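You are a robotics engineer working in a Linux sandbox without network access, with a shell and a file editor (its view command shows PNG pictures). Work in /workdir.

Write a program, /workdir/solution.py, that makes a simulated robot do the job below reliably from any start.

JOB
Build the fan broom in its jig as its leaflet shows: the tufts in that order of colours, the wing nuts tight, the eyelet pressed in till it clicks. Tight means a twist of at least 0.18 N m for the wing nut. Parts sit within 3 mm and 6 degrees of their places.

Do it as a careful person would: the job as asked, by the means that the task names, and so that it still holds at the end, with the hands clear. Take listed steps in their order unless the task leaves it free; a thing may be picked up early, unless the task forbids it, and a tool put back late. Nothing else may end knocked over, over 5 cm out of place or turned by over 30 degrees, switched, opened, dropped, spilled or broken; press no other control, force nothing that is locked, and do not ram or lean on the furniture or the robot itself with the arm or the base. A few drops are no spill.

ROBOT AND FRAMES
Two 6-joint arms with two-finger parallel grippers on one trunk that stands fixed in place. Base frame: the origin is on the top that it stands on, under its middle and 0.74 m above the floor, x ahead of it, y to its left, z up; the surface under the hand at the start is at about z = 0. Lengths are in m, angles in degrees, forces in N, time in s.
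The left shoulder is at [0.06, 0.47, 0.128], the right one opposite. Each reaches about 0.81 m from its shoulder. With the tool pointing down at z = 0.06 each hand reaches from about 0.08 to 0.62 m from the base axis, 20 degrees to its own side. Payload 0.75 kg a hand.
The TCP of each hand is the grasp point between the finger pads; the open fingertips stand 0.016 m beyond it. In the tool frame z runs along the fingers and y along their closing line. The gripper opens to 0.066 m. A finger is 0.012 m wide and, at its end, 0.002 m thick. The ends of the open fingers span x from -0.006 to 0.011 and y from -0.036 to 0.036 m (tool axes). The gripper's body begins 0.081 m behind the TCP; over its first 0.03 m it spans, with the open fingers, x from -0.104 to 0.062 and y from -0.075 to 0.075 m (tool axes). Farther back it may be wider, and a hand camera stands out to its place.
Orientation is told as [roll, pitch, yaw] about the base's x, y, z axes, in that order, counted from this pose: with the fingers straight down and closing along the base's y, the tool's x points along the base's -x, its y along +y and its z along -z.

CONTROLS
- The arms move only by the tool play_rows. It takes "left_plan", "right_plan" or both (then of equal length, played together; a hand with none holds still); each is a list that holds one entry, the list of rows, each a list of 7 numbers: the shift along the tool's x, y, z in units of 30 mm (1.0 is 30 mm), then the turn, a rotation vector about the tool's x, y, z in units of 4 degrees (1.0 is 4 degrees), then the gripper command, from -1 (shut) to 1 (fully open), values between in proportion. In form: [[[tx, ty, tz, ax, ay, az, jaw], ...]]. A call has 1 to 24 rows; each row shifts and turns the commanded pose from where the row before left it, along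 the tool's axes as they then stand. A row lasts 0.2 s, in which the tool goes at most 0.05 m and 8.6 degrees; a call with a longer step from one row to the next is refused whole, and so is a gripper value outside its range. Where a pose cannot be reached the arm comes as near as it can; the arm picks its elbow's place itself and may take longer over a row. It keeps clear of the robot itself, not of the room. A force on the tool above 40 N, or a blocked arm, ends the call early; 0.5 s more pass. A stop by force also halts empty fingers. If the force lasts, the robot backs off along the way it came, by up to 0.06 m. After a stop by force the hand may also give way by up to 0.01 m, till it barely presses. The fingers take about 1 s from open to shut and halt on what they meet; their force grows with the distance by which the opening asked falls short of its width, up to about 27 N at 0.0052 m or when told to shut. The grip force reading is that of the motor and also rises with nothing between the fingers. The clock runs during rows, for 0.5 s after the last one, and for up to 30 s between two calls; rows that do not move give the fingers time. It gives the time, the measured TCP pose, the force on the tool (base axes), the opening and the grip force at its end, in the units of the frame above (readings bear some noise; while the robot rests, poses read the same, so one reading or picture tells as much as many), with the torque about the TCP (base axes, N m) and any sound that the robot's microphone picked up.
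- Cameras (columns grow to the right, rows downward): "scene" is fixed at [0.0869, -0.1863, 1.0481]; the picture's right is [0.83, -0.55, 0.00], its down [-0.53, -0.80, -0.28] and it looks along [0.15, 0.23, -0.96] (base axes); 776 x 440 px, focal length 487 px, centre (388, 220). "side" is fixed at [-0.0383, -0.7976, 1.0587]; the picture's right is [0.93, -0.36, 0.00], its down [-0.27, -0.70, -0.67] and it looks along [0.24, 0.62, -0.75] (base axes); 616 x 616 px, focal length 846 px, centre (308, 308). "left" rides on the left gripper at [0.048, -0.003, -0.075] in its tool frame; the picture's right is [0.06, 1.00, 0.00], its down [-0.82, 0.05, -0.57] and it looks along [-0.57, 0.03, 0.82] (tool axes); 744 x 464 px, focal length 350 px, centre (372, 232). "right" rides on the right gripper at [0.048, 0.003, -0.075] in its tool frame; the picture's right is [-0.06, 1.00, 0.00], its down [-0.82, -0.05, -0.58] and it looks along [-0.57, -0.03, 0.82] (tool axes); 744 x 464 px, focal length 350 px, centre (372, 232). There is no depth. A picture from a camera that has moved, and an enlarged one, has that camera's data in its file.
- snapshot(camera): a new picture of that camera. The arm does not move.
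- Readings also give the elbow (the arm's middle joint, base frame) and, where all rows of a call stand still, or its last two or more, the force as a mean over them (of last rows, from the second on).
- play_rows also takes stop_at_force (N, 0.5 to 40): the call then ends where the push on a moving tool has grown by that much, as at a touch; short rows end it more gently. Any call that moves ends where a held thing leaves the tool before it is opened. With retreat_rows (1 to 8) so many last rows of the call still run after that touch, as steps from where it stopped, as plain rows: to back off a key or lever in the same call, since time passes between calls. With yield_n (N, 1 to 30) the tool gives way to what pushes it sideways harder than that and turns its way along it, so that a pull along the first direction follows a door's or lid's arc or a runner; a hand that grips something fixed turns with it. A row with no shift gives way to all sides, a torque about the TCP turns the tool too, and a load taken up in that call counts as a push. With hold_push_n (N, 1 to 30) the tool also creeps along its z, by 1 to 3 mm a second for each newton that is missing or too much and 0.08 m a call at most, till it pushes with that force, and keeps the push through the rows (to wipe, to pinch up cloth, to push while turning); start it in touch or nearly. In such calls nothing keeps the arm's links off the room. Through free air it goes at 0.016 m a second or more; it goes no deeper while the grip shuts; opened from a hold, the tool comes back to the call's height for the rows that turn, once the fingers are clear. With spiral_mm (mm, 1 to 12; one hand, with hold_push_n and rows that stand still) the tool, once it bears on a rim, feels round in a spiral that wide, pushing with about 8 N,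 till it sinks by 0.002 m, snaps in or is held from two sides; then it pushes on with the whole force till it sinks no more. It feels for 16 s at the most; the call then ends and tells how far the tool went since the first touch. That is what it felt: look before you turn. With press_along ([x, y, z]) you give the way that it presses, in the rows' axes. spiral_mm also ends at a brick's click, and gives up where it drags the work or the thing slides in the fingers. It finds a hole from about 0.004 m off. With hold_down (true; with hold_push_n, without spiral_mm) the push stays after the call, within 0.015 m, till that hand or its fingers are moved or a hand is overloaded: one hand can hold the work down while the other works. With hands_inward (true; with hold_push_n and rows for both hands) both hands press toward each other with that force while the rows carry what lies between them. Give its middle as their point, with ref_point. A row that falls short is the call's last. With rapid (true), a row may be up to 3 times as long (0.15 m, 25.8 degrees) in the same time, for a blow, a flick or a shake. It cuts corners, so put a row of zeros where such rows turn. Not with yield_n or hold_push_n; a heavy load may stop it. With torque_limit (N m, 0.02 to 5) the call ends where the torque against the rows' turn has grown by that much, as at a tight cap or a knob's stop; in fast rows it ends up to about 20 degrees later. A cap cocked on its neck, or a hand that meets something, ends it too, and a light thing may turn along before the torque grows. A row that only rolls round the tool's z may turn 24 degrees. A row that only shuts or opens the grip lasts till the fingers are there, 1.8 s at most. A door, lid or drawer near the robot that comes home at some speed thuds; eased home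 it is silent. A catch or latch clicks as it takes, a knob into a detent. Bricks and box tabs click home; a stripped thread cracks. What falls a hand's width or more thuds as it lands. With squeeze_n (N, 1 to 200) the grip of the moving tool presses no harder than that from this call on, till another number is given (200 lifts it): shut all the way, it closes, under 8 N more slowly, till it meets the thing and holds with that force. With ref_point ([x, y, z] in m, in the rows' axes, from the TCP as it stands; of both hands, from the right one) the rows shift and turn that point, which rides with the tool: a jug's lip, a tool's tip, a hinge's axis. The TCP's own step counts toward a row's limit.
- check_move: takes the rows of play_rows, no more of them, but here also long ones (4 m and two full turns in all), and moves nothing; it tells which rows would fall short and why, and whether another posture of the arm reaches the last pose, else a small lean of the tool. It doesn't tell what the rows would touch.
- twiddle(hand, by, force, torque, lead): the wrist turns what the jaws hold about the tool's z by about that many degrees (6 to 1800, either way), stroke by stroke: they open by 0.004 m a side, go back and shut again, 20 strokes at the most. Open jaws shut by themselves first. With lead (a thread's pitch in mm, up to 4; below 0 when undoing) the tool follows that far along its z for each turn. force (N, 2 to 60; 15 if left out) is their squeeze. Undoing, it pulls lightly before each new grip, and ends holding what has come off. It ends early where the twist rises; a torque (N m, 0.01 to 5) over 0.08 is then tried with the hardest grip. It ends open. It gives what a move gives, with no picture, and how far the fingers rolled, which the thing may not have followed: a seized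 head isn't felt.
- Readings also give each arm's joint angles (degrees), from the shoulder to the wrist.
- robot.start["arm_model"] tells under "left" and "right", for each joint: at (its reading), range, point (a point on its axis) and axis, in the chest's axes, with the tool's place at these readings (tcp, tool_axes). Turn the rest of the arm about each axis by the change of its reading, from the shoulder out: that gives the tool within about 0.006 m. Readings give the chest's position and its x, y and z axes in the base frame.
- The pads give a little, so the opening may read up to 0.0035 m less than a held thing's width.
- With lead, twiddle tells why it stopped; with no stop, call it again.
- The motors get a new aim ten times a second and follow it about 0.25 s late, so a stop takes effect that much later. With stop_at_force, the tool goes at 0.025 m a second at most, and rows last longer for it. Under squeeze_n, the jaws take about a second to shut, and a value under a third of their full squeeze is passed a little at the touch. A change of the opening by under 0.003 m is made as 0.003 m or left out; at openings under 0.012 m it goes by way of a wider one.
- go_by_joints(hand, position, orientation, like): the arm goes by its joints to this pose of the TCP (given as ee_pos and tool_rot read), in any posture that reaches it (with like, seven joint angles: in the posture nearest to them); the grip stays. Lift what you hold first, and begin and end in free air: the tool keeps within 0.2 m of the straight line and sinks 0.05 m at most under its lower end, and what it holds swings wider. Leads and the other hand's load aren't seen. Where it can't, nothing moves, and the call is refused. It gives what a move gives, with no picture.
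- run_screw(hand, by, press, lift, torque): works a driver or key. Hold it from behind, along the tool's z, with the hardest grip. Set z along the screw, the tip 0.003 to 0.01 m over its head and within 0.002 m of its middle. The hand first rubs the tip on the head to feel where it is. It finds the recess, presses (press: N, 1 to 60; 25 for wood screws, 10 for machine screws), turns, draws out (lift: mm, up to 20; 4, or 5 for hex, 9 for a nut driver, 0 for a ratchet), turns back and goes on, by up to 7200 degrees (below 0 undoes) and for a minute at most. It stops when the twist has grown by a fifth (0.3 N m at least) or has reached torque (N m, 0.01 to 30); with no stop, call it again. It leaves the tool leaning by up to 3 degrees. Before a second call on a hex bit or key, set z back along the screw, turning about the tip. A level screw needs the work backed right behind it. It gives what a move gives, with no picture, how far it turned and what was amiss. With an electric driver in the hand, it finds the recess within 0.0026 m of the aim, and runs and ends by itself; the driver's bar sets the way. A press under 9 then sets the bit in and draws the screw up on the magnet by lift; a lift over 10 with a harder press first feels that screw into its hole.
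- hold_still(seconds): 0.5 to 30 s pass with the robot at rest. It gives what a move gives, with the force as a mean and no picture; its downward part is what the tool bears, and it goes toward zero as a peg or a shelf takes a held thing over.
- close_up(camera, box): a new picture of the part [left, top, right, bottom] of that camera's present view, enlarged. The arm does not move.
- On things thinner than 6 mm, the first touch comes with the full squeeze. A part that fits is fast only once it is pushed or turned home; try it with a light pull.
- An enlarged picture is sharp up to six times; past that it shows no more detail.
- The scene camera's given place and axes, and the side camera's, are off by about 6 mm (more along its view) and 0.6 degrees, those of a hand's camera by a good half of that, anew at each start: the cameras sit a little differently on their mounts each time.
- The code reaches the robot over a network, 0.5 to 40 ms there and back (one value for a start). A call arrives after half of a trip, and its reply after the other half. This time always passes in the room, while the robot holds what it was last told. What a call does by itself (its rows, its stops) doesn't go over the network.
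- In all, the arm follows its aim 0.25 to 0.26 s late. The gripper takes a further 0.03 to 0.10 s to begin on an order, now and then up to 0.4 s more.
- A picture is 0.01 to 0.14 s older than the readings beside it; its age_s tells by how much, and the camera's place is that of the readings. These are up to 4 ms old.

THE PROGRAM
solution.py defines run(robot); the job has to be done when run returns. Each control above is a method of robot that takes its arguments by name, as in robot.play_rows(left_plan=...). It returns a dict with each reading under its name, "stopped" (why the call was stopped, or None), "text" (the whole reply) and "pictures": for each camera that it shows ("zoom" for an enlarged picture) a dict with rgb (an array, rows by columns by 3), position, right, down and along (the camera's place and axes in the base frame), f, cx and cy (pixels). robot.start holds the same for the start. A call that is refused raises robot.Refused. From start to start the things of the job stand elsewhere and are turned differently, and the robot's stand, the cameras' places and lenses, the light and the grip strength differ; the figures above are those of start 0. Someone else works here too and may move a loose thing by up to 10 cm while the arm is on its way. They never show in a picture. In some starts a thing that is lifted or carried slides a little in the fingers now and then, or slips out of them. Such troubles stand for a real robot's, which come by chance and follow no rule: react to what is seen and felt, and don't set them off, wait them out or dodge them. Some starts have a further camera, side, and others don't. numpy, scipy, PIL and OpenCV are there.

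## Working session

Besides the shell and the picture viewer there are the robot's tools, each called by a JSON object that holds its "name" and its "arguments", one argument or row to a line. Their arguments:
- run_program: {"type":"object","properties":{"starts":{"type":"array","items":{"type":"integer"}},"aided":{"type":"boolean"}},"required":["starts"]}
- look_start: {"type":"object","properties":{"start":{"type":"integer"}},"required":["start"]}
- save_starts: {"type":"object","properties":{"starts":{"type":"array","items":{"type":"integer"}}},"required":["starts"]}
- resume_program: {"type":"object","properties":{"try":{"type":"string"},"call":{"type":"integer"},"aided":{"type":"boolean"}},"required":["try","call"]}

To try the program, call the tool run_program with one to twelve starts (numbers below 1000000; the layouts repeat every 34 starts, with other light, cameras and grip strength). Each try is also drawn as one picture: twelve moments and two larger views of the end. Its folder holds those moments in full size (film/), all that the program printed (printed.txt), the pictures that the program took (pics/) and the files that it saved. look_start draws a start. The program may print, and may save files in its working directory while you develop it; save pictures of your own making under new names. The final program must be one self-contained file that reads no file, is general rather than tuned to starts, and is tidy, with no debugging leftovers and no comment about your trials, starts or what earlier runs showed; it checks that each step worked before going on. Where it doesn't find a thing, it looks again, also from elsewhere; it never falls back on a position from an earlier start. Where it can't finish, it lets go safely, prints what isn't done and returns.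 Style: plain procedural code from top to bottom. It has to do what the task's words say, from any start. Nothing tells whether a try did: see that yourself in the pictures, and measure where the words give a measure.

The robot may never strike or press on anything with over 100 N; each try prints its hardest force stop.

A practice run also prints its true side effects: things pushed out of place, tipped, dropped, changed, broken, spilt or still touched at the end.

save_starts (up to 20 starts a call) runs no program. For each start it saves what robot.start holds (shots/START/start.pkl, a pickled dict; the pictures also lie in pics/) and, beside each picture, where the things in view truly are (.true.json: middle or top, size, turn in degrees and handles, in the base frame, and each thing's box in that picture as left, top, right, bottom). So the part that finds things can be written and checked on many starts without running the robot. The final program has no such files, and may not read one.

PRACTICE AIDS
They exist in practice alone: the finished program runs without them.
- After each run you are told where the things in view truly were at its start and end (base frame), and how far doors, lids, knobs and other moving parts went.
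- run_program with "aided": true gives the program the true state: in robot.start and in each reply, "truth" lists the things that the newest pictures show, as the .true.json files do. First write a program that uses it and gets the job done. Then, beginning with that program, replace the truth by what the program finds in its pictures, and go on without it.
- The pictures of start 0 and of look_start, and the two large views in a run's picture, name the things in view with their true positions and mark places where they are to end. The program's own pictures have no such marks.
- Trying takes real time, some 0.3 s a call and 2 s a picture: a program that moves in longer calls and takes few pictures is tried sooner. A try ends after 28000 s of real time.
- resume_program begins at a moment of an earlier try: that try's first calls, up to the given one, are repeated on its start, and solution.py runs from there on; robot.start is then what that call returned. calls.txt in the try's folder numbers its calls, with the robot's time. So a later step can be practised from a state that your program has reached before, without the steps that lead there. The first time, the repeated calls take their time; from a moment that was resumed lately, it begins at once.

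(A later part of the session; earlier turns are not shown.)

{"name": "run_program", "arguments": {
  "starts": [35,40,42,44,45,53,61,66,76,71,85,97],
  "aided": true
}}

```text
start 35: the program ran to its end; ended at 180 s after 245 calls; force stops 0; side effects: none; picture: runs/051_start35/film.png
truly, at the start (base frame, m): green bound tuft middle [0.145, -0.019, 0.007], turned 112.0 degrees; red bound tuft middle [0.442, 0.343, 0.007], turned -90.0 degrees; yellow bound tuft middle [0.048, 0.223, 0.007], turned 96.0 degrees; blue bound tuft middle [0.389, 0.374, 0.007], turned -90.0 degrees; yellow bound tuft middle [0.557, 0.451, 0.007], turned -139.0 degrees; red bound tuft middle [0.152, 0.232, 0.007], turned 120.0 degrees; green bound tuft middle [0.25, 0.317, 0.007], turned -90.0 degrees; clamp bar middle [0.331, -0.403, 0.005], turned -138.0 degrees; washer middle [0.46, -0.105, 0.013], turned -90.0 degrees; washer middle [0.46, -0.16, 0.013], turned -90.0 degrees; washer middle [0.461, -0.199, 0.013], turned -88.0 degrees; wing nut middle [0.17, -0.174, 0.007], turned -84.0 degrees; wing nut middle [0.345, -0.171, 0.007], turned -161.0 degrees; wing nut middle [0.034, -0.109, 0.007], turned -168.0 degrees; hanging eyelet middle [0.558, -0.198, 0.011], turned -141.0 degrees; broom stock middle [0.335, -0.025, 0.033], turned -90.0 degrees
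truly, at the end (base frame, m): green bound tuft middle [0.145, -0.019, 0.007], turned 112.0 degrees; red bound tuft middle [0.442, 0.343, 0.007], turned -90.0 degrees; yellow bound tuft middle [0.048, 0.223, 0.007], turned 96.0 degrees; blue bound tuft middle [0.389, 0.374, 0.007], turned -90.0 degrees; yellow bound tuft middle [0.557, 0.451, 0.007], turned -139.0 degrees; red bound tuft middle [0.152, 0.232, 0.007], turned 120.0 degrees; green bound tuft middle [0.25, 0.317, 0.007], turned -90.0 degrees; clamp bar middle [0.331, -0.403, 0.005], turned -138.0 degrees; washer middle [0.46, -0.105, 0.013], turned -90.0 degrees; washer middle [0.46, -0.16, 0.013], turned -90.0 degrees; washer middle [0.461, -0.199, 0.013], turned -88.0 degrees; wing nut middle [0.17, -0.174, 0.007], turned -84.0 degrees; wing nut middle [0.104, 0.105, 0.01], turned -160.0 degrees; wing nut middle [0.034, -0.109, 0.007], turned -168.0 degrees; hanging eyelet middle [0.558, -0.198, 0.011], turned -141.0 degrees; top flange middle [0.325, -0.64, 0.009], turned -90.0 degrees
Not done: blue tuft, yellow tuft, yellow tuft, red tuft, red tuft, green tuft, green tuft, clamp, washer, washer, washer, nut, nut, nut, eyelet; test.

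start 40: the program ran to its end; ended at 192 s after 308 calls; force stops 0; side effects: none; picture: runs/051_start40/film.png
truly, at the start (base frame, m): green bound tuft middle [0.357, 0.245, 0.007], turned -70.0 degrees; red bound tuft middle [0.504, 0.261, 0.007], turned 98.0 degrees; yellow bound tuft middle [0.191, 0.349, 0.007], turned -107.0 degrees; blue bound tuft middle [0.439, 0.324, 0.007], turned -90.0 degrees; yellow bound tuft middle [0.637, 0.382, 0.007], turned -44.0 degrees; red bound tuft middle [0.139, -0.059, 0.007], turned 135.0 degrees; green bound tuft middle [0.094, 0.118, 0.007], turned -12.0 degrees; clamp bar middle [0.361, -0.425, 0.005], turned -141.0 degrees; washer middle [0.51, -0.155, 0.013], turned -90.0 degrees; washer middle [0.51, -0.21, 0.013], turned -90.0 degrees; washer middle [0.51, -0.265, 0.013], turned -90.0 degrees; wing nut middle [0.275, -0.278, 0.007], turned -54.0 degrees; wing nut middle [0.248, 0.126, 0.007], turned 140.0 degrees; wing nut middle [0.151, -0.321, 0.007], turned 160.0 degrees; hanging eyelet middle [0.354, -0.24, 0.011], turned -128.0 degrees; broom stock middle [0.385, -0.075, 0.033], turned -90.0 degrees
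truly, at the end (base frame, m): green bound tuft middle [0.357, 0.245, 0.007], turned -70.0 degrees; red bound tuft middle [0.504, 0.261, 0.007], turned 98.0 degrees; yellow bound tuft middle [0.191, 0.349, 0.007], turned -107.0 degrees; blue bound tuft middle [0.439, 0.324, 0.007], turned -90.0 degrees; yellow bound tuft middle [0.637, 0.382, 0.007], turned -44.0 degrees; red bound tuft middle [0.139, -0.059, 0.007], turned 135.0 degrees; green bound tuft middle [0.094, 0.118, 0.007], turned -12.0 degrees; clamp bar middle [0.361, -0.425, 0.005], turned -141.0 degrees; washer middle [0.51, -0.155, 0.013], turned -90.0 degrees; washer middle [0.51, -0.21, 0.013], turned -90.0 degrees; washer middle [0.51, -0.265, 0.013], turned -90.0 degrees; wing nut middle [0.275, -0.278, 0.007], turned -54.0 degrees; wing nut middle [0.089, -0.183, 0.01], turned -21.0 degrees; wing nut middle [0.151, -0.321, 0.007], turned 160.0 degrees; hanging eyelet middle [0.354, -0.24, 0.011], turned -128.0 degrees; top flange middle [0.375, -0.69, 0.009], turned -90.0 degrees
Not done: blue tuft, yellow tuft, yellow tuft, red tuft, red tuft, green tuft, green tuft, clamp, washer, washer, washer, nut, nut, nut, eyelet; test.

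start 42: the program ran to its end; ended at 183 s after 128 calls; force stops 0; side effects: none; picture: runs/051_start42/film.png
truly, at the start (base frame, m): green bound tuft middle [0.135, 0.081, 0.007], turned 62.0 degrees; red bound tuft middle [0.443, 0.274, 0.007], turned -90.0 degrees; yellow bound tuft middle [0.15, 0.321, 0.007], turned 90.0 degrees; blue bound tuft middle [0.361, 0.325, 0.007], turned -74.0 degrees; yellow bound tuft middle [0.566, 0.254, 0.007], turned -94.0 degrees; red bound tuft middle [0.413, 0.14, 0.007], turned -5.0 degrees; green bound tuft middle [0.259, 0.251, 0.007], turned -106.0 degrees; clamp bar middle [0.288, -0.45, 0.005], turned -50.0 degrees; washer middle [0.46, -0.205, 0.013], turned -90.0 degrees; washer middle [0.46, -0.26, 0.013], turned -90.0 degrees; washer middle [0.463, -0.309, 0.013], turned -89.0 degrees; wing nut middle [0.061, -0.111, 0.007], turned 177.0 degrees; wing nut middle [0.189, -0.095, 0.007], turned -177.0 degrees; wing nut middle [0.194, -0.227, 0.007], turned -87.0 degrees; hanging eyelet middle [0.139, -0.126, 0.011], turned 72.0 degrees; broom stock middle [0.335, -0.125, 0.033], turned -90.0 degrees
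truly, at the end (base frame, m): green bound tuft middle [0.135, 0.081, 0.007], turned 62.0 degrees; red bound tuft middle [0.443, 0.274, 0.007], turned -90.0 degrees; yellow bound tuft middle [0.15, 0.321, 0.007], turned 90.0 degrees; blue bound tuft middle [0.361, 0.325, 0.007], turned -74.0 degrees; yellow bound tuft middle [0.566, 0.254, 0.007], turned -94.0 degrees; red bound tuft middle [0.413, 0.14, 0.007], turned -5.0 degrees; green bound tuft middle [0.259, 0.251, 0.007], turned -106.0 degrees; clamp bar middle [0.288, -0.45, 0.005], turned -50.0 degrees; washer middle [0.46, -0.205, 0.013], turned -90.0 degrees; washer middle [0.46, -0.26, 0.013], turned -90.0 degrees; washer middle [0.463, -0.309, 0.013], turned -89.0 degrees; wing nut middle [0.061, -0.111, 0.007], turned 177.0 degrees; wing nut middle [0.522, -0.518, 0.01], turned 179.0 degrees; wing nut middle [0.194, -0.227, 0.007], turned -87.0 degrees; hanging eyelet middle [0.139, -0.126, 0.011], turned 72.0 degrees; top flange middle [0.325, -0.74, 0.009], turned -90.0 degrees
Not done: blue tuft, yellow tuft, yellow tuft, red tuft, red tuft, green tuft, green tuft, clamp, washer, washer, washer, nut, nut, nut, eyelet; test.

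start 44: the program ran to its end; ended at 243 s after 196 calls; force stops 0; side effects: none; picture: runs/051_start44/film.png
truly, at the start (base frame, m): green bound tuft middle [0.307, 0.355, 0.007], turned -106.0 degrees; red bound tuft middle [0.509, 0.325, 0.007], turned -94.0 degrees; yellow bound tuft middle [0.136, -0.041, 0.007], turned 58.0 degrees; blue bound tuft middle [0.437, 0.296, 0.007], turned -89.0 degrees; yellow bound tuft middle [0.606, 0.321, 0.007], turned -118.0 degrees; red bound tuft middle [0.209, 0.395, 0.007], turned -98.0 degrees; green bound tuft middle [0.186, 0.18, 0.007], turned -39.0 degrees; clamp bar middle [0.248, -0.391, 0.005], turned 89.0 degrees; washer middle [0.512, -0.168, 0.013], turned -86.0 degrees; washer middle [0.513, -0.225, 0.013], turned -89.0 degrees; washer middle [0.512, -0.264, 0.013], turned -86.0 degrees; wing nut middle [0.245, -0.055, 0.007], turned -178.0 degrees; wing nut middle [0.459, -0.393, 0.007], turned -166.0 degrees; wing nut middle [0.573, -0.288, 0.007], turned 16.0 degrees; hanging eyelet middle [0.23, -0.206, 0.011], turned 79.0 degrees; broom stock middle [0.385, -0.075, 0.033], turned -90.0 degrees
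truly, at the end (base frame, m): green bound tuft middle [0.307, 0.355, 0.007], turned -106.0 degrees; red bound tuft middle [0.509, 0.325, 0.007], turned -94.0 degrees; yellow bound tuft middle [0.136, -0.041, 0.007], turned 58.0 degrees; blue bound tuft middle [0.437, 0.296, 0.007], turned -89.0 degrees; yellow bound tuft middle [0.606, 0.321, 0.007], turned -118.0 degrees; red bound tuft middle [0.209, 0.395, 0.007], turned -98.0 degrees; green bound tuft middle [0.186, 0.18, 0.007], turned -39.0 degrees; clamp bar middle [0.248, -0.391, 0.005], turned 89.0 degrees; washer middle [0.512, -0.168, 0.013], turned -86.0 degrees; washer middle [0.513, -0.225, 0.013], turned -89.0 degrees; washer middle [0.512, -0.264, 0.013], turned -86.0 degrees; wing nut middle [0.534, -0.485, 0.01], turned 162.0 degrees; wing nut middle [0.459, -0.393, 0.007], turned -166.0 degrees; wing nut middle [0.573, -0.288, 0.007], turned 16.0 degrees; hanging eyelet middle [0.23, -0.206, 0.011], turned 79.0 degrees; top flange middle [0.375, -0.69, 0.009], turned -90.0 degrees
Not done: blue tuft, yellow tuft, yellow tuft, red tuft, red tuft, green tuft, green tuft, clamp, washer, washer, washer, nut, nut, nut, eyelet; test.

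start 45: the program ran to its end; ended at 326 s after 372 calls; force stops 0; side effects: none; picture: runs/051_start45/film.png
truly, at the start (base frame, m): green bound tuft middle [0.284, 0.243, 0.007], turned -90.0 degrees; red bound tuft middle [0.392, 0.189, 0.007], turned 132.0 degrees; yellow bound tuft middle [0.171, 0.286, 0.007], turned -92.0 degrees; blue bound tuft middle [0.057, 0.175, 0.007], turned 54.0 degrees; yellow bound tuft middle [0.578, 0.338, 0.007], turned 6.0 degrees; red bound tuft middle [0.226, 0.267, 0.007], turned -89.0 degrees; green bound tuft middle [0.187, -0.144, 0.007], turned 93.0 degrees; clamp bar middle [0.271, -0.377, 0.005], turned 177.0 degrees; washer middle [0.46, -0.205, 0.013], turned -90.0 degrees; washer middle [0.463, -0.249, 0.013], turned -93.0 degrees; washer middle [0.462, -0.3, 0.013], turned -94.0 degrees; wing nut middle [0.209, 0.089, 0.007], turned 138.0 degrees; wing nut middle [0.366, -0.279, 0.007], turned 173.0 degrees; wing nut middle [0.12, -0.267, 0.007], turned -101.0 degrees; hanging eyelet middle [0.401, -0.428, 0.011], turned -120.0 degrees; broom stock middle [0.335, -0.125, 0.033], turned -90.0 degrees
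truly, at the end (base frame, m): green bound tuft middle [0.284, 0.243, 0.007], turned -90.0 degrees; red bound tuft middle [0.392, 0.189, 0.007], turned 132.0 degrees; yellow bound tuft middle [0.171, 0.286, 0.007], turned -92.0 degrees; blue bound tuft middle [0.057, 0.175, 0.007], turned 54.0 degrees; yellow bound tuft middle [0.578, 0.338, 0.007], turned 6.0 degrees; red bound tuft middle [0.226, 0.267, 0.007], turned -89.0 degrees; green bound tuft middle [0.187, -0.144, 0.007], turned 93.0 degrees; clamp bar middle [0.271, -0.377, 0.005], turned 177.0 degrees; washer middle [0.46, -0.205, 0.013], turned -90.0 degrees; washer middle [0.463, -0.249, 0.013], turned -93.0 degrees; washer middle [0.462, -0.3, 0.013], turned -94.0 degrees; wing nut middle [0.047, -0.212, 0.01], turned -41.0 degrees; wing nut middle [0.53, -0.474, 0.01], turned 119.0 degrees; wing nut middle [0.12, -0.267, 0.007], turned -101.0 degrees; hanging eyelet middle [0.401, -0.428, 0.011], turned -120.0 degrees; top flange middle [0.325, -0.74, 0.009], turned -90.0 degrees
Not done: blue tuft, yellow tuft, yellow tuft, red tuft, red tuft, green tuft, green tuft, clamp, washer, washer, washer, nut, nut, nut, eyelet; test.

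start 53: the program ran to its end; ended at 175 s after 316 calls; force stops 0; side effects: none; picture: runs/051_start53/film.png
truly, at the start (base frame, m): green bound tuft middle [0.259, 0.401, 0.007], turned -94.0 degrees; red bound tuft middle [0.481, 0.352, 0.007], turned -67.0 degrees; yellow bound tuft middle [0.004, 0.236, 0.007], turned 62.0 degrees; blue bound tuft middle [0.389, 0.374, 0.007], turned -90.0 degrees; yellow bound tuft middle [0.623, 0.323, 0.007], turned -123.0 degrees; red bound tuft middle [0.218, 0.227, 0.007], turned 21.0 degrees; green bound tuft middle [0.323, 0.414, 0.007], turned -90.0 degrees; clamp bar middle [0.123, -0.289, 0.005], turned 14.0 degrees; washer middle [0.46, -0.105, 0.013], turned -90.0 degrees; washer middle [0.46, -0.16, 0.013], turned -90.0 degrees; washer middle [0.46, -0.215, 0.013], turned -90.0 degrees; wing nut middle [0.175, 0.05, 0.007], turned 89.0 degrees; wing nut middle [0.181, -0.096, 0.007], turned -60.0 degrees; wing nut middle [0.223, -0.223, 0.007], turned 110.0 degrees; hanging eyelet middle [0.303, -0.19, 0.011], turned 6.0 degrees; top flange middle [0.325, -0.64, 0.009], turned -90.0 degrees
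truly, at the end (base frame, m): green bound tuft middle [0.259, 0.401, 0.007], turned -94.0 degrees; red bound tuft middle [0.481, 0.352, 0.007], turned -67.0 degrees; yellow bound tuft middle [0.004, 0.236, 0.007], turned 62.0 degrees; blue bound tuft middle [0.389, 0.374, 0.007], turned -90.0 degrees; yellow bound tuft middle [0.623, 0.323, 0.007], turned -123.0 degrees; red bound tuft middle [0.218, 0.227, 0.007], turned 21.0 degrees; green bound tuft middle [0.323, 0.414, 0.007], turned -90.0 degrees; clamp bar middle [0.123, -0.289, 0.005], turned 14.0 degrees; washer middle [0.46, -0.105, 0.013], turned -90.0 degrees; washer middle [0.46, -0.16, 0.013], turned -90.0 degrees; washer middle [0.46, -0.215, 0.013], turned -90.0 degrees; wing nut middle [0.069, 0.168, 0.01], turned -61.0 degrees; wing nut middle [0.181, -0.096, 0.007], turned -60.0 degrees; wing nut middle [0.223, -0.223, 0.007], turned 110.0 degrees; hanging eyelet middle [0.303, -0.19, 0.011], turned 6.0 degrees; top flange middle [0.325, -0.64, 0.009], turned -90.0 degrees
Not done: blue tuft, yellow tuft, yellow tuft, red tuft, red tuft, green tuft, green tuft, clamp, washer, washer, washer, nut, nut, nut, eyelet; test.

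start 61: the program ran to its end; ended at 195 s after 319 calls; force stops 0; side effects: none; picture: runs/051_start61/film.png
truly, at the start (base frame, m): green bound tuft middle [0.281, 0.274, 0.007], turned -90.0 degrees; red bound tuft middle [0.374, 0.116, 0.007], turned -180.0 degrees; yellow bound tuft middle [0.138, 0.251, 0.007], turned -70.0 degrees; blue bound tuft middle [0.432, 0.295, 0.007], turned -97.0 degrees; yellow bound tuft middle [0.56, 0.337, 0.007], turned 116.0 degrees; red bound tuft middle [0.183, 0.092, 0.007], turned 22.0 degrees; green bound tuft middle [0.343, 0.299, 0.007], turned -86.0 degrees; clamp bar middle [0.508, -0.384, 0.005], turned -14.0 degrees; washer middle [0.461, -0.211, 0.013], turned -95.0 degrees; washer middle [0.46, -0.26, 0.013], turned -90.0 degrees; washer middle [0.46, -0.315, 0.013], turned -90.0 degrees; wing nut middle [0.249, -0.313, 0.007], turned 80.0 degrees; wing nut middle [0.059, -0.231, 0.007], turned 132.0 degrees; wing nut middle [0.158, 0.005, 0.007], turned 119.0 degrees; hanging eyelet middle [0.133, -0.197, 0.011], turned -169.0 degrees; broom stock middle [0.335, -0.125, 0.033], turned -90.0 degrees
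truly, at the end (base frame, m): green bound tuft middle [0.281, 0.274, 0.007], turned -90.0 degrees; red bound tuft middle [0.374, 0.116, 0.007], turned -180.0 degrees; yellow bound tuft middle [0.138, 0.251, 0.007], turned -70.0 degrees; blue bound tuft middle [0.432, 0.295, 0.007], turned -97.0 degrees; yellow bound tuft middle [0.56, 0.337, 0.007], turned 116.0 degrees; red bound tuft middle [0.183, 0.092, 0.007], turned 22.0 degrees; green bound tuft middle [0.343, 0.299, 0.007], turned -86.0 degrees; clamp bar middle [0.508, -0.384, 0.005], turned -14.0 degrees; washer middle [0.461, -0.211, 0.013], turned -95.0 degrees; washer middle [0.46, -0.26, 0.013], turned -90.0 degrees; washer middle [0.46, -0.315, 0.013], turned -90.0 degrees; wing nut middle [0.249, -0.313, 0.007], turned 80.0 degrees; wing nut middle [0.059, -0.231, 0.007], turned 132.0 degrees; wing nut middle [0.185, -0.173, 0.01], turned 42.0 degrees; hanging eyelet middle [0.133, -0.197, 0.011], turned -169.0 degrees; top flange middle [0.325, -0.74, 0.009], turned -90.0 degrees
Not done: blue tuft, yellow tuft, yellow tuft, red tuft, red tuft, green tuft, green tuft, clamp, washer, washer, washer, nut, nut, nut, eyelet; test.

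start 66: the program ran to its end; ended at 283 s after 238 calls; force stops 0; side effects: none; picture: runs/051_start66/film.png
truly, at the start (base frame, m): green bound tuft middle [0.227, 0.383, 0.007], turned -93.0 degrees; red bound tuft middle [0.458, 0.398, 0.007], turned -87.0 degrees; yellow bound tuft middle [0.11, -0.145, 0.007], turned 99.0 degrees; blue bound tuft middle [0.43, 0.193, 0.007], turned -113.0 degrees; yellow bound tuft middle [0.24, 0.125, 0.007], turned 6.0 degrees; red bound tuft middle [0.121, 0.325, 0.007], turned -119.0 degrees; green bound tuft middle [0.301, 0.32, 0.007], turned -99.0 degrees; clamp bar middle [0.38, -0.499, 0.005], turned -40.0 degrees; washer middle [0.46, -0.205, 0.013], turned -90.0 degrees; washer middle [0.46, -0.26, 0.013], turned -90.0 degrees; washer middle [0.46, -0.315, 0.013], turned -90.0 degrees; wing nut middle [0.38, -0.272, 0.007], turned 85.0 degrees; wing nut middle [0.174, 0.051, 0.007], turned 16.0 degrees; wing nut middle [0.154, -0.284, 0.007], turned 165.0 degrees; hanging eyelet middle [0.185, -0.176, 0.011], turned -64.0 degrees; broom stock middle [0.335, -0.125, 0.033], turned -90.0 degrees
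truly, at the end (base frame, m): green bound tuft middle [0.227, 0.383, 0.007], turned -93.0 degrees; red bound tuft middle [0.458, 0.398, 0.007], turned -87.0 degrees; yellow bound tuft middle [0.11, -0.145, 0.007], turned 99.0 degrees; blue bound tuft middle [0.43, 0.193, 0.007], turned -113.0 degrees; yellow bound tuft middle [0.24, 0.125, 0.007], turned 6.0 degrees; red bound tuft middle [0.121, 0.325, 0.007], turned -119.0 degrees; green bound tuft middle [0.301, 0.32, 0.007], turned -99.0 degrees; clamp bar middle [0.38, -0.499, 0.005], turned -40.0 degrees; washer middle [0.46, -0.205, 0.013], turned -90.0 degrees; washer middle [0.46, -0.26, 0.013], turned -90.0 degrees; washer middle [0.46, -0.315, 0.013], turned -90.0 degrees; wing nut middle [0.249, -0.295, 0.01], turned 159.0 degrees; wing nut middle [0.527, -0.516, 0.01], turned 160.0 degrees; wing nut middle [0.154, -0.284, 0.007], turned 165.0 degrees; hanging eyelet middle [0.185, -0.176, 0.011], turned -64.0 degrees; top flange middle [0.325, -0.74, 0.009], turned -90.0 degrees
Not done: blue tuft, yellow tuft, yellow tuft, red tuft, red tuft, green tuft, green tuft, clamp, washer, washer, washer, nut, nut, nut, eyelet; test.

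start 76: the program ran to its end; ended at 338 s after 309 calls; force stops 0; side effects: none; picture: runs/051_start76/film.png
truly, at the start (base frame, m): green bound tuft middle [0.135, 0.08, 0.007], turned 62.0 degrees; red bound tuft middle [0.443, 0.274, 0.007], turned -90.0 degrees; yellow bound tuft middle [0.151, 0.321, 0.007], turned 90.0 degrees; blue bound tuft middle [0.361, 0.325, 0.007], turned -74.0 degrees; yellow bound tuft middle [0.566, 0.254, 0.007], turned -94.0 degrees; red bound tuft middle [0.413, 0.14, 0.007], turned -5.0 degrees; green bound tuft middle [0.259, 0.251, 0.007], turned -106.0 degrees; clamp bar middle [0.288, -0.45, 0.005], turned -50.0 degrees; washer middle [0.46, -0.205, 0.013], turned -90.0 degrees; washer middle [0.46, -0.26, 0.013], turned -90.0 degrees; washer middle [0.463, -0.309, 0.013], turned -89.0 degrees; wing nut middle [0.061, -0.111, 0.007], turned 177.0 degrees; wing nut middle [0.189, -0.095, 0.007], turned -177.0 degrees; wing nut middle [0.194, -0.227, 0.007], turned -87.0 degrees; hanging eyelet middle [0.139, -0.126, 0.011], turned 72.0 degrees; broom stock middle [0.335, -0.125, 0.033], turned -90.0 degrees
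truly, at the end (base frame, m): green bound tuft middle [0.135, 0.08, 0.007], turned 62.0 degrees; red bound tuft middle [0.443, 0.274, 0.007], turned -90.0 degrees; yellow bound tuft middle [0.151, 0.321, 0.007], turned 90.0 degrees; blue bound tuft middle [0.336, 0.037, 0.027], turned -91.0 degrees; yellow bound tuft middle [0.566, 0.254, 0.007], turned -94.0 degrees; red bound tuft middle [0.413, 0.14, 0.007], turned -5.0 degrees; green bound tuft middle [0.441, 0.003, 0.027], turned -126.0 degrees; clamp bar middle [0.335, -0.056, 0.038], turned -90.0 degrees; washer middle [0.46, -0.205, 0.013], turned -90.0 degrees; washer middle [0.46, -0.26, 0.013], turned -90.0 degrees; washer middle [0.463, -0.309, 0.013], turned -89.0 degrees; wing nut middle [0.061, -0.111, 0.007], turned 177.0 degrees; wing nut middle [0.189, -0.095, 0.007], turned -177.0 degrees; wing nut middle [0.194, -0.227, 0.007], turned -87.0 degrees; hanging eyelet middle [0.139, -0.126, 0.011], turned 72.0 degrees; top flange middle [0.325, -0.74, 0.009], turned -90.0 degrees
Not done: yellow tuft, yellow tuft, red tuft, red tuft, green tuft, washer, washer, washer, nut, nut, nut, eyelet; test.

start 71: the program ran to its end; ended at 450 s after 378 calls; force stops 0; side effects: none; picture: runs/051_start71/film.png
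truly, at the start (base frame, m): green bound tuft middle [0.281, 0.274, 0.007], turned -90.0 degrees; red bound tuft middle [0.399, 0.271, 0.007], turned -97.0 degrees; yellow bound tuft middle [0.093, -0.085, 0.007], turned 86.0 degrees; blue bound tuft middle [0.325, 0.134, 0.007], turned 12.0 degrees; yellow bound tuft middle [0.576, 0.371, 0.007], turned -90.0 degrees; red bound tuft middle [0.107, 0.233, 0.007], turned -78.0 degrees; green bound tuft middle [0.207, 0.293, 0.007], turned -97.0 degrees; clamp bar middle [0.341, -0.495, 0.005], turned 106.0 degrees; washer middle [0.46, -0.205, 0.013], turned -90.0 degrees; washer middle [0.462, -0.264, 0.013], turned -94.0 degrees; washer middle [0.46, -0.315, 0.013], turned -90.0 degrees; wing nut middle [0.419, -0.38, 0.007], turned -62.0 degrees; wing nut middle [0.165, -0.124, 0.007], turned -119.0 degrees; wing nut middle [0.014, -0.256, 0.007], turned 100.0 degrees; hanging eyelet middle [0.24, -0.314, 0.011], turned -49.0 degrees; broom stock middle [0.335, -0.125, 0.033], turned -90.0 degrees
truly, at the end (base frame, m): green bound tuft middle [0.281, 0.274, 0.007], turned -90.0 degrees; red bound tuft middle [0.399, 0.271, 0.007], turned -97.0 degrees; yellow bound tuft middle [0.093, -0.085, 0.007], turned 86.0 degrees; blue bound tuft middle [0.335, 0.037, 0.027], turned -90.0 degrees; yellow bound tuft middle [0.576, 0.371, 0.007], turned -90.0 degrees; red bound tuft middle [0.107, 0.233, 0.007], turned -78.0 degrees; green bound tuft middle [0.444, 0.009, 0.027], turned -126.0 degrees; clamp bar middle [0.335, -0.056, 0.038], turned -90.0 degrees; washer middle [0.46, -0.205, 0.013], turned -90.0 degrees; washer middle [0.462, -0.264, 0.013], turned -94.0 degrees; washer middle [0.46, -0.315,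 0.013], turned -90.0 degrees; wing nut middle [0.419, -0.38, 0.007], turned -62.0 degrees; wing nut middle [0.165, -0.124, 0.007], turned -119.0 degrees; wing nut middle [0.014, -0.256, 0.007], turned 100.0 degrees; hanging eyelet middle [0.24, -0.314, 0.011], turned -49.0 degrees; top flange middle [0.325, -0.74, 0.009], turned -90.0 degrees
Not done: yellow tuft, yellow tuft, red tuft, red tuft, green tuft, washer, washer, washer, nut, nut, nut, eyelet, green tuft; test.

start 85: the program ran to its end; ended at 390 s after 361 calls; force stops 0; side effects: none; picture: runs/051_start85/film.png
truly, at the start (base frame, m): green bound tuft middle [0.412, 0.13, 0.007], turned 161.0 degrees; red bound tuft middle [0.5, 0.275, 0.007], turned -91.0 degrees; yellow bound tuft middle [0.194, -0.142, 0.007], turned 88.0 degrees; blue bound tuft middle [0.439, 0.274, 0.007], turned -90.0 degrees; yellow bound tuft middle [0.623, 0.274, 0.007], turned -21.0 degrees; red bound tuft middle [0.177, 0.225, 0.007], turned -6.0 degrees; green bound tuft middle [0.341, 0.276, 0.007], turned -121.0 degrees; clamp bar middle [0.312, -0.466, 0.005], turned -86.0 degrees; washer middle [0.51, -0.205, 0.013], turned -90.0 degrees; washer middle [0.51, -0.25, 0.013], turned -89.0 degrees; washer middle [0.51, -0.315, 0.013], turned -90.0 degrees; wing nut middle [0.108, 0.032, 0.007], turned 5.0 degrees; wing nut middle [0.115, -0.236, 0.007], turned 36.0 degrees; wing nut middle [0.271, -0.312, 0.007], turned -31.0 degrees; hanging eyelet middle [0.434, -0.382, 0.011], turned -109.0 degrees; broom stock middle [0.385, -0.125, 0.033], turned -90.0 degrees
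truly, at the end (base frame, m): green bound tuft middle [0.488, 0.004, 0.027], turned -125.0 degrees; red bound tuft middle [0.5, 0.275, 0.007], turned -91.0 degrees; yellow bound tuft middle [0.194, -0.142, 0.007], turned 88.0 degrees; blue bound tuft middle [0.385, 0.037, 0.027], turned -90.0 degrees; yellow bound tuft middle [0.623, 0.274, 0.007], turned -21.0 degrees; red bound tuft middle [0.177, 0.225, 0.007], turned -6.0 degrees; green bound tuft middle [0.341, 0.276, 0.007], turned -121.0 degrees; clamp bar middle [0.383, -0.055, 0.038], turned -90.0 degrees; washer middle [0.51, -0.205, 0.013], turned -90.0 degrees; washer middle [0.51, -0.25, 0.013], turned -89.0 degrees; washer middle [0.51, -0.315, 0.013], turned -90.0 degrees; wing nut middle [0.108, 0.032, 0.007], turned 5.0 degrees; wing nut middle [0.115, -0.236, 0.007], turned 36.0 degrees; wing nut middle [0.271, -0.312, 0.007], turned -31.0 degrees; hanging eyelet middle [0.434, -0.382, 0.011], turned -109.0 degrees; top flange middle [0.375, -0.74, 0.009], turned -90.0 degrees
Not done: yellow tuft, yellow tuft, red tuft, red tuft, green tuft, washer, washer, washer, nut, nut, nut, eyelet; test.

start 97: the program ran to its end; ended at 451 s after 390 calls; force stops 0; side effects: none; picture: runs/051_start97/film.png
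truly, at the start (base frame, m): green bound tuft middle [0.331, 0.424, 0.007], turned -90.0 degrees; red bound tuft middle [0.511, 0.531, 0.007], turned -76.0 degrees; yellow bound tuft middle [0.045, 0.22, 0.007], turned 113.0 degrees; blue bound tuft middle [0.502, 0.339, 0.007], turned -80.0 degrees; yellow bound tuft middle [0.615, 0.435, 0.007], turned -80.0 degrees; red bound tuft middle [0.186, 0.356, 0.007], turned -97.0 degrees; green bound tuft middle [0.418, 0.392, 0.007], turned -97.0 degrees; clamp bar middle [0.439, -0.374, 0.005], turned 5.0 degrees; washer middle [0.51, -0.055, 0.013], turned -90.0 degrees; washer middle [0.507, -0.114, 0.013], turned -94.0 degrees; washer middle [0.51, -0.165, 0.013], turned -90.0 degrees; wing nut middle [0.211, 0.207, 0.007], turned -144.0 degrees; wing nut middle [0.285, -0.148, 0.007], turned -4.0 degrees; wing nut middle [0.076, -0.065, 0.007], turned -86.0 degrees; hanging eyelet middle [0.139, -0.053, 0.011], turned 153.0 degrees; broom stock middle [0.385, 0.025, 0.033], turned -90.0 degrees
truly, at the end (base frame, m): green bound tuft middle [0.491, 0.152, 0.027], turned -126.0 degrees; red bound tuft middle [0.511, 0.531, 0.007], turned -76.0 degrees; yellow bound tuft middle [0.045, 0.22, 0.007], turned 113.0 degrees; blue bound tuft middle [0.387, 0.187, 0.027], turned -91.0 degrees; yellow bound tuft middle [0.615, 0.435, 0.007], turned -80.0 degrees; red bound tuft middle [0.186, 0.356, 0.007], turned -97.0 degrees; green bound tuft middle [0.418, 0.392, 0.007], turned -97.0 degrees; clamp bar middle [0.385, 0.094, 0.038], turned -91.0 degrees; washer middle [0.51, -0.055, 0.013], turned -90.0 degrees; washer middle [0.507, -0.114, 0.013], turned -94.0 degrees; washer middle [0.51, -0.165, 0.013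], turned -90.0 degrees; wing nut middle [0.211, 0.207, 0.007], turned -144.0 degrees; wing nut middle [0.285, -0.148, 0.007], turned -4.0 degrees; wing nut middle [0.076, -0.065, 0.007], turned -86.0 degrees; hanging eyelet middle [0.139, -0.053, 0.011], turned 153.0 degrees; top flange middle [0.375, -0.59, 0.009], turned -90.0 degrees
Not done: yellow tuft, yellow tuft, red tuft, red tuft, green tuft, washer, washer, washer, nut, nut, nut, eyelet; test.
```

```bash
cd /workdir; ls runs | tail -15; grep -n -E "push_in|stray_tufts|WATCH|TROUBLE|straw_pushes|mend" runs/051_start71/log.txt | cut -c1-260 | head -60
```

```text
050_start55
050_start61
050_start66
051_start35
051_start40
051_start42
051_start44
051_start45
051_start53
051_start61
051_start66
051_start71
051_start76
051_start85
051_start97
150:[278 t300 p67] stray_tufts [5.8, inf, 6.3, 6.8, 6.3, 6.8] ASTRAY [(0, np.float64(6.2)), (6, np.float64(7.2))] cpu 2.5
151:[283 t312 p67] WATCH [(0, [0, -8], 'r-8.0'), ('clamp', [0, -3], -90.0, 'tilt1')] ['play_rows', 'play', 'glide']
152:[284 t313 p67] WATCH [('clamp', [0, -3], -90.0)] ['play_rows', 'play', 'glide']
153:[288 t317 p67] push_in 6.2 w 66.0
154:[297 t333 p67] push_in 7.2 w 65.6
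158:[315 t357 p73] stray_tufts [-0.2, inf, -0.7, 6.8, -0.2, 7.3] ASTRAY [(6, np.float64(7.2))] cpu 3.0
159:[323 t370 p73] push_in 7.2 w 66.0
163:[341 t392 p79] stray_tufts [-0.2, inf, -0.7, 6.8, -0.2, 7.3] ASTRAY [(6, np.float64(7.2))] cpu 2.3
164:[349 t406 p79] push_in 7.2 w 66.0
168:[367 t428 p85] stray_tufts [-0.2, inf, -0.7, 6.8, -0.2, 7.3] ASTRAY [(6, np.float64(7.2))] cpu 2.4
169:[375 t442 p85] push_in 7.2 w 66.0
```

```bash
cd /workdir; cat src/i_finish.py; cat exp/hem.py
```

```text
# ---------------------------------------------------------------- tightening the nuts and pressing the eyelet home

NUT_START, NUT_HOME = 51., 45.3
FORK, FORK_OPEN = 22., 50.
STROKE_END, WRIST_END = 100., 168.


def wrist_angle(hand):
    return SIGN[hand] * ARM[hand]['q'][5]


def over(hand, point, leaning):
    """The tool with the middle of its axis at a point, leaning towards its shoulder, the wrist at its middle."""
    return shift(*point) @ pointing(bearing(hand, point), -leaning)


def working_lean(point):
    """The hand that reaches a point most nearly from straight above, and how far it has to lean."""
    for leaning in range(0, 31, 2):
        for hand in sorted(HANDS, key=lambda hand: norm(point[:2] - shoulder(hand)[:2])):
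            q = joints_for(hand, over(hand, point, leaning) @ shift(z=-TIP[2] - 30))
            if q is not None and q[2] > 40:
                return hand, leaning
    raise Trouble('no hand reaches a nut from above')


def look_at_nut(hand, part):
    """The nut's pose on its stud as the hand's camera has it, and its height over the jig."""
    jig = look_at_seat(hand, part['seat'], ROOM['jig'])
    pose = find_in_seat(close_look(hand, part, jig @ part['seat'], 12), part, jig @ part['seat'])
    if pose is None:
        forget(part, 'was not seen on its stud')
    part['pose'] = ROOM['jig'] @ inv(jig) @ pose
    return pose, (inv(jig) @ pose)[2, 3]


def rolled(hand, pose, angle):
    """The pose with the wrist turned to this angle."""
    return pose @ turn('z', angle - SIGN[hand] * joints_for(hand, pose)[5])


def centre_fork(hand, centre, beside=0.):
    """Bring the wrist's axis onto the nut's, or so far beside it, and leave the arm at rest there."""
    settle(hand, rolled(hand, centre, wrist_angle(hand)) @ shift(beside), .9, 4)
    relax(hand)


def feels_tight(hand, centre):
    """Turn slowly, with both fingers on the wings, till the twist is reached twice at the same place."""
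    stops = []
    while len(stops) < 5:
        roll(hand, -12)
        centre_fork(hand, centre, -2.5)
        if 'torque' not in (roll(hand, min(72, WRIST_END - wrist_angle(hand)), 3, torque_limit=.27) or ''):
            return False
        stops.append(wrist_angle(hand))
        if len(stops) > 1 and abs(stops[-1] - stops[-2]) < 6:
            return True
    return False


def fork_on(part, wrist):
    """Lower the open fingers on either side of a nut's wings, the wrist within 90 degrees of this angle.

    Gives the hand and its pose on the nut's axis.
    """
    stud = ROOM['jig'] @ shift(*part['seat'][:2, 3])
    hand, leaning = working_lean(apply(stud, (0, 0, 53)))
    height = 60 + leaning / 10
    take_turn(hand)
    ARM[hand]['jaw'] = FULL_OPEN
    travel(hand, over(hand, apply(stud, (0, 0, height)), leaning) @ shift(z=7 - TIP[2] - 30))
    pose, foot = look_at_nut(hand, part)
    centre = over(hand, apply(pose, (0, 0, height - foot)), leaning) @ shift(z=7 - TIP[2])
    along = rolled(hand, centre, wrap(heading(inv(rolled(hand, centre, 0)) @ pose) - wrist, 180) + wrist)
    ARM[hand]['jaw'] = FORK_OPEN
    slide(hand, along @ shift(z=-30))
    slide(hand, along, 6)
    return hand, centre


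def tighten(part):
    """Spin a nut down with the fingers as a fork beside its wings, and make it tight; tells whether it is."""
    hand, centre = fork_on(part, -10)
    for _ in range(18):
        centre_fork(hand, centre)
        jaws(hand, FORK)
        stop = 'askew' if ARM[hand]['width'] > FORK + 3 else roll(hand, STROKE_END - wrist_angle(hand), 9, torque_limit=.1)
        if stop:
            break
        roll(hand, -20)
        jaws(hand, FORK_OPEN)
        roll(hand, -180)
    tight = 'torque' in (stop or '') and feels_tight(hand, centre)
    roll(hand, -20)
    back_off(hand, FORK_OPEN)
    return look_at_nut(hand, part)[1] < NUT_HOME + 1.8 and tight


def loosen(part):
    """Undo a nut by about a quarter turn."""
    part['fast'] = False
    hand, centre = fork_on(part, 75)
    centre_fork(hand, centre)
    jaws(hand, FORK)
    roll(hand, -30, 9)
    centre_fork(hand, centre, -2.5)
    roll(hand, -120, 5)
    roll(hand, 20)
    back_off(hand, FORK_OPEN)


def press_home(part):
    """Press on the eyelet's head with the fingertips till it clicks; tells whether it did."""
    if 'snap' in ROOM['heard'] or 'click' in ROOM['heard']:
        return True
    hand, leaning = working_lean(apply(part['pose'], (0, 0, 21)))
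    arm, touching = ARM[hand], shift(-TIP[0], 0, -TIP[2])
    take_turn(hand)
    arm['jaw'] = FULL_OPEN
    travel(hand, over(hand, apply(part['pose'], (0, 0, 21)), leaning) @ touching @ shift(z=-25))
    pose, share = fit_part(close_look(hand, part, part['pose'], 8), part, part['pose'], 2)
    if share < .35:
        forget(part, 'was not seen in its hole')
    top = over(hand, apply(pose, (0, 0, 21)), leaning) @ touching
    jaws(hand, 14)
    go(hand, top @ shift(z=-2), 8, .6)
    play_rows(hand, [row(hand, np.zeros(6))] * 14, hold_push_n=30)
    resync(hand)
    for depth in (14, 18, 23):
        if 'snap' not in ROOM['heard'] and 'click' not in ROOM['heard']:
            play(hand, [arm['sent'] @ shift(z=depth)], depth / 3)
            resync(hand)
    back_off(hand, 14)
    return 'snap' in ROOM['heard'] or 'click' in ROOM['heard']


# ---------------------------------------------------------------- keeping the tufts in their slots

CREEP, STRAW_END = 2., 167.


def stray_tufts():
    """The tufts that lie off the ends of their slots as seen from every side; each notes by how much."""
    tufts = seated('tuft')
    offs = np.full(len(tufts), np.inf)
    for hand in views_of(apply(ROOM['jig'], (0, 130, 30)), 200, (0, 70, -70), 3):
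        jig = look_at_seat(hand, JIG_MIDDLE, ROOM['jig'])
        pic = take_close(hand, np.array([apply(jig @ part['seat'], (0, 60, 0)) for part in tufts]), 30)
        seen = np.array([binding_off(pic, part, jig @ part['seat']) for part in tufts])
        seen -= np.clip(np.median(seen), -2.2, -.4)
        offs = np.where(np.abs(seen) < np.abs(offs), seen, offs)
        if np.abs(offs).max() < CREEP:
            break
    for part, off in zip(tufts, offs):
        part['off'] = off
    allowed = CREEP + .5 * any(nut['fast'] for nut in seated('nut'))
    return [part for part in tufts if (allowed <= part['off'] < np.inf or part['off'] < -4) and part['pushes'] < 4]


def straw_pushes():
    """Ways to stand the shut fingers 5 mm beyond the end of a tuft's straw."""
    for yaw, pitch, roll in itertools.product((0, 180), range(-32, 33, 8), range(-32, 33, 8)):
        pose = shift(z=-5) @ pointing(yaw, pitch, roll) @ shift(*-TIP)
        points = apply(pose, finger_points(0)[:, :3])
        yield make_hold(shift(y=STRAW_END + 5 - points[points[:, 2] < 7, 1].min()) @ pose, (0, STRAW_END, 0), 0, 0, 0., False)


def push_in(part):
    """Push on the straw of a tuft that has crept outward, till it is back at the end of its slot."""
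    crept = ROOM['jig'] @ part['seat'] @ shift(y=part['off'])
    for _, hand, push, _ in usable(list(straw_pushes()), [crept], obstacles(part))[:1]:
        take_turn(hand)
        ARM[hand]['jaw'] = 0.
        travel(hand, stand_off(crept @ push['pose']))
        go(hand, crept @ push['pose'], 10, 1.5)
        slide(hand, crept @ shift(y=-part['off'] - 7 - 2 * part['pushes']) @ push['pose'], 2)
        slide(hand, crept @ push['pose'], 6)
        back_off(hand, 0)


def mend_tufts():
    """Push back the tufts that the work has shaken outward, and note those that are gone; tells whether all were in place.

    A tight nut pinches the tufts near it, so the nearest one is loosened first.
    """
    astray = stray_tufts() if seated('tuft') else []
    for part in astray[:1]:
        tight = [nut for nut in seated('nut') if nut['fast']]
        if tight:
            loosen(min(tight, key=lambda nut: apart(nut['seat'], part['seat'])))
    for part in astray:
        part['pushes'] += 1
        if not (0 < part['off'] < 19 and seated('clamp')):
            forget(part, 'is no longer in its slot')
        push_in(part)
    return not astray


# ---------------------------------------------------------------- the job

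TUFTS = ((0, BLUE), (-1, YELLOW), (1, YELLOW), (-2, RED), (2, RED), (-3, GREEN), (3, GREEN))


def list_parts():
    """The parts in the leaflet's order, each with its seat in the jig."""
    parts = [make_part('tuft', colour, turn('z', -slot * SLOT_PITCH) @ shift(0, SLOT_END + .2, 27)) for slot, colour in TUFTS]
    parts.append(make_part('clamp', seat=shift(z=FAN_TOP)))
    parts += [make_part(kind, seat=shift(*stud, z)) for kind, z in (('washer', CLAMP_TOP), ('nut', NUT_START)) for stud in STUDS]
    return parts + [make_part('eyelet', seat=shift(*EYE_HOLE, 19.5))]


def advance(part):
    """Seat a part or, if it sits, make it fast; tells whether that worked."""
    if not part['done']:
        ROOM['heard'] = ''
        return bring(part)
    part['fast'] = tighten(part) if part['kind'] == 'nut' else press_home(part)
    return part['fast']


def unfinished():
    return [part for part in PARTS if not (part['done'] and part['fast'])]


def keep_trying(tries, step, *arguments):
    """Repeat a step till it has worked; gives None, or why it did not."""
    reason = 'the tries are used up'
    for _ in range(tries):
        try:
            recover()
            if step(*arguments):
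                return None
        except Trouble as trouble:
            reason = str(trouble)
    return reason


def build():
    """Do the steps in order; gives None, or why the next one cannot be done."""
    search(PARTS)
    for part in PARTS:
        if is_in_the_way(part):
            keep_trying(5, bring, part, True)
    for _ in range(4 * len(PARTS)):
        reason = keep_trying(14, advance, unfinished()[0])
        if not reason:
            keep_trying(5, mend_tufts)
        if reason or not unfinished():
            return reason
    return 'the parts do not stay in their places'


def run(robot):
    PARTS[:] = list_parts()
    try:
        set_up(robot)
        reason = build()
    except Trouble as trouble:
        reason = str(trouble)
    for step in (recover, lambda: park('left'), lambda: park('right')):
        try:
            step()
        except Trouble as trouble:
            print(f'While clearing the hands: {trouble}.')
    left = unfinished() + [part for part in seated('tuft') if abs(part['off']) > 3]
    print(f'Not done: {", ".join(map(name, left))}; {reason or "not at the end of its slot"}.' if left else 'The broom is built.')
CAP_REAL=800
def build():
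    search(PARTS)
    if START>=68:
        for i in (6,0,7):
            p=PARTS[i]; seat=p['seat']
            if i<7: p['seat']=seat@shift(y=8)
            try: keep_trying(2,bring,p)
            finally: p['seat']=seat
            if p['pose'] is not None and apart(p['pose'],ROOM['jig']@seat)<12: p['done']=True
            rebuild_jig()
        keep_trying(4,mend_tufts)
        return 'test'
    nuts=[p for p in PARTS if p['kind']=='nut' and p['pose'] is not None]
    gap=lambda p:distance(obstacles(p),apply(p['pose'],p['model']['corners'])).min()
    for part in sorted(nuts,key=gap)[:2]:
        if gap(part)>20: continue
        say('HEMMED',gap(part),where(part))
        for k in range(6):
            try:
                recover()
                if part['pose'] is not None and lean(part['pose'])<20: say('UPRIGHT after',k); break
                bring(part,True)
            except Trouble as e: say('TROUBLE',e)
    return 'test'
```

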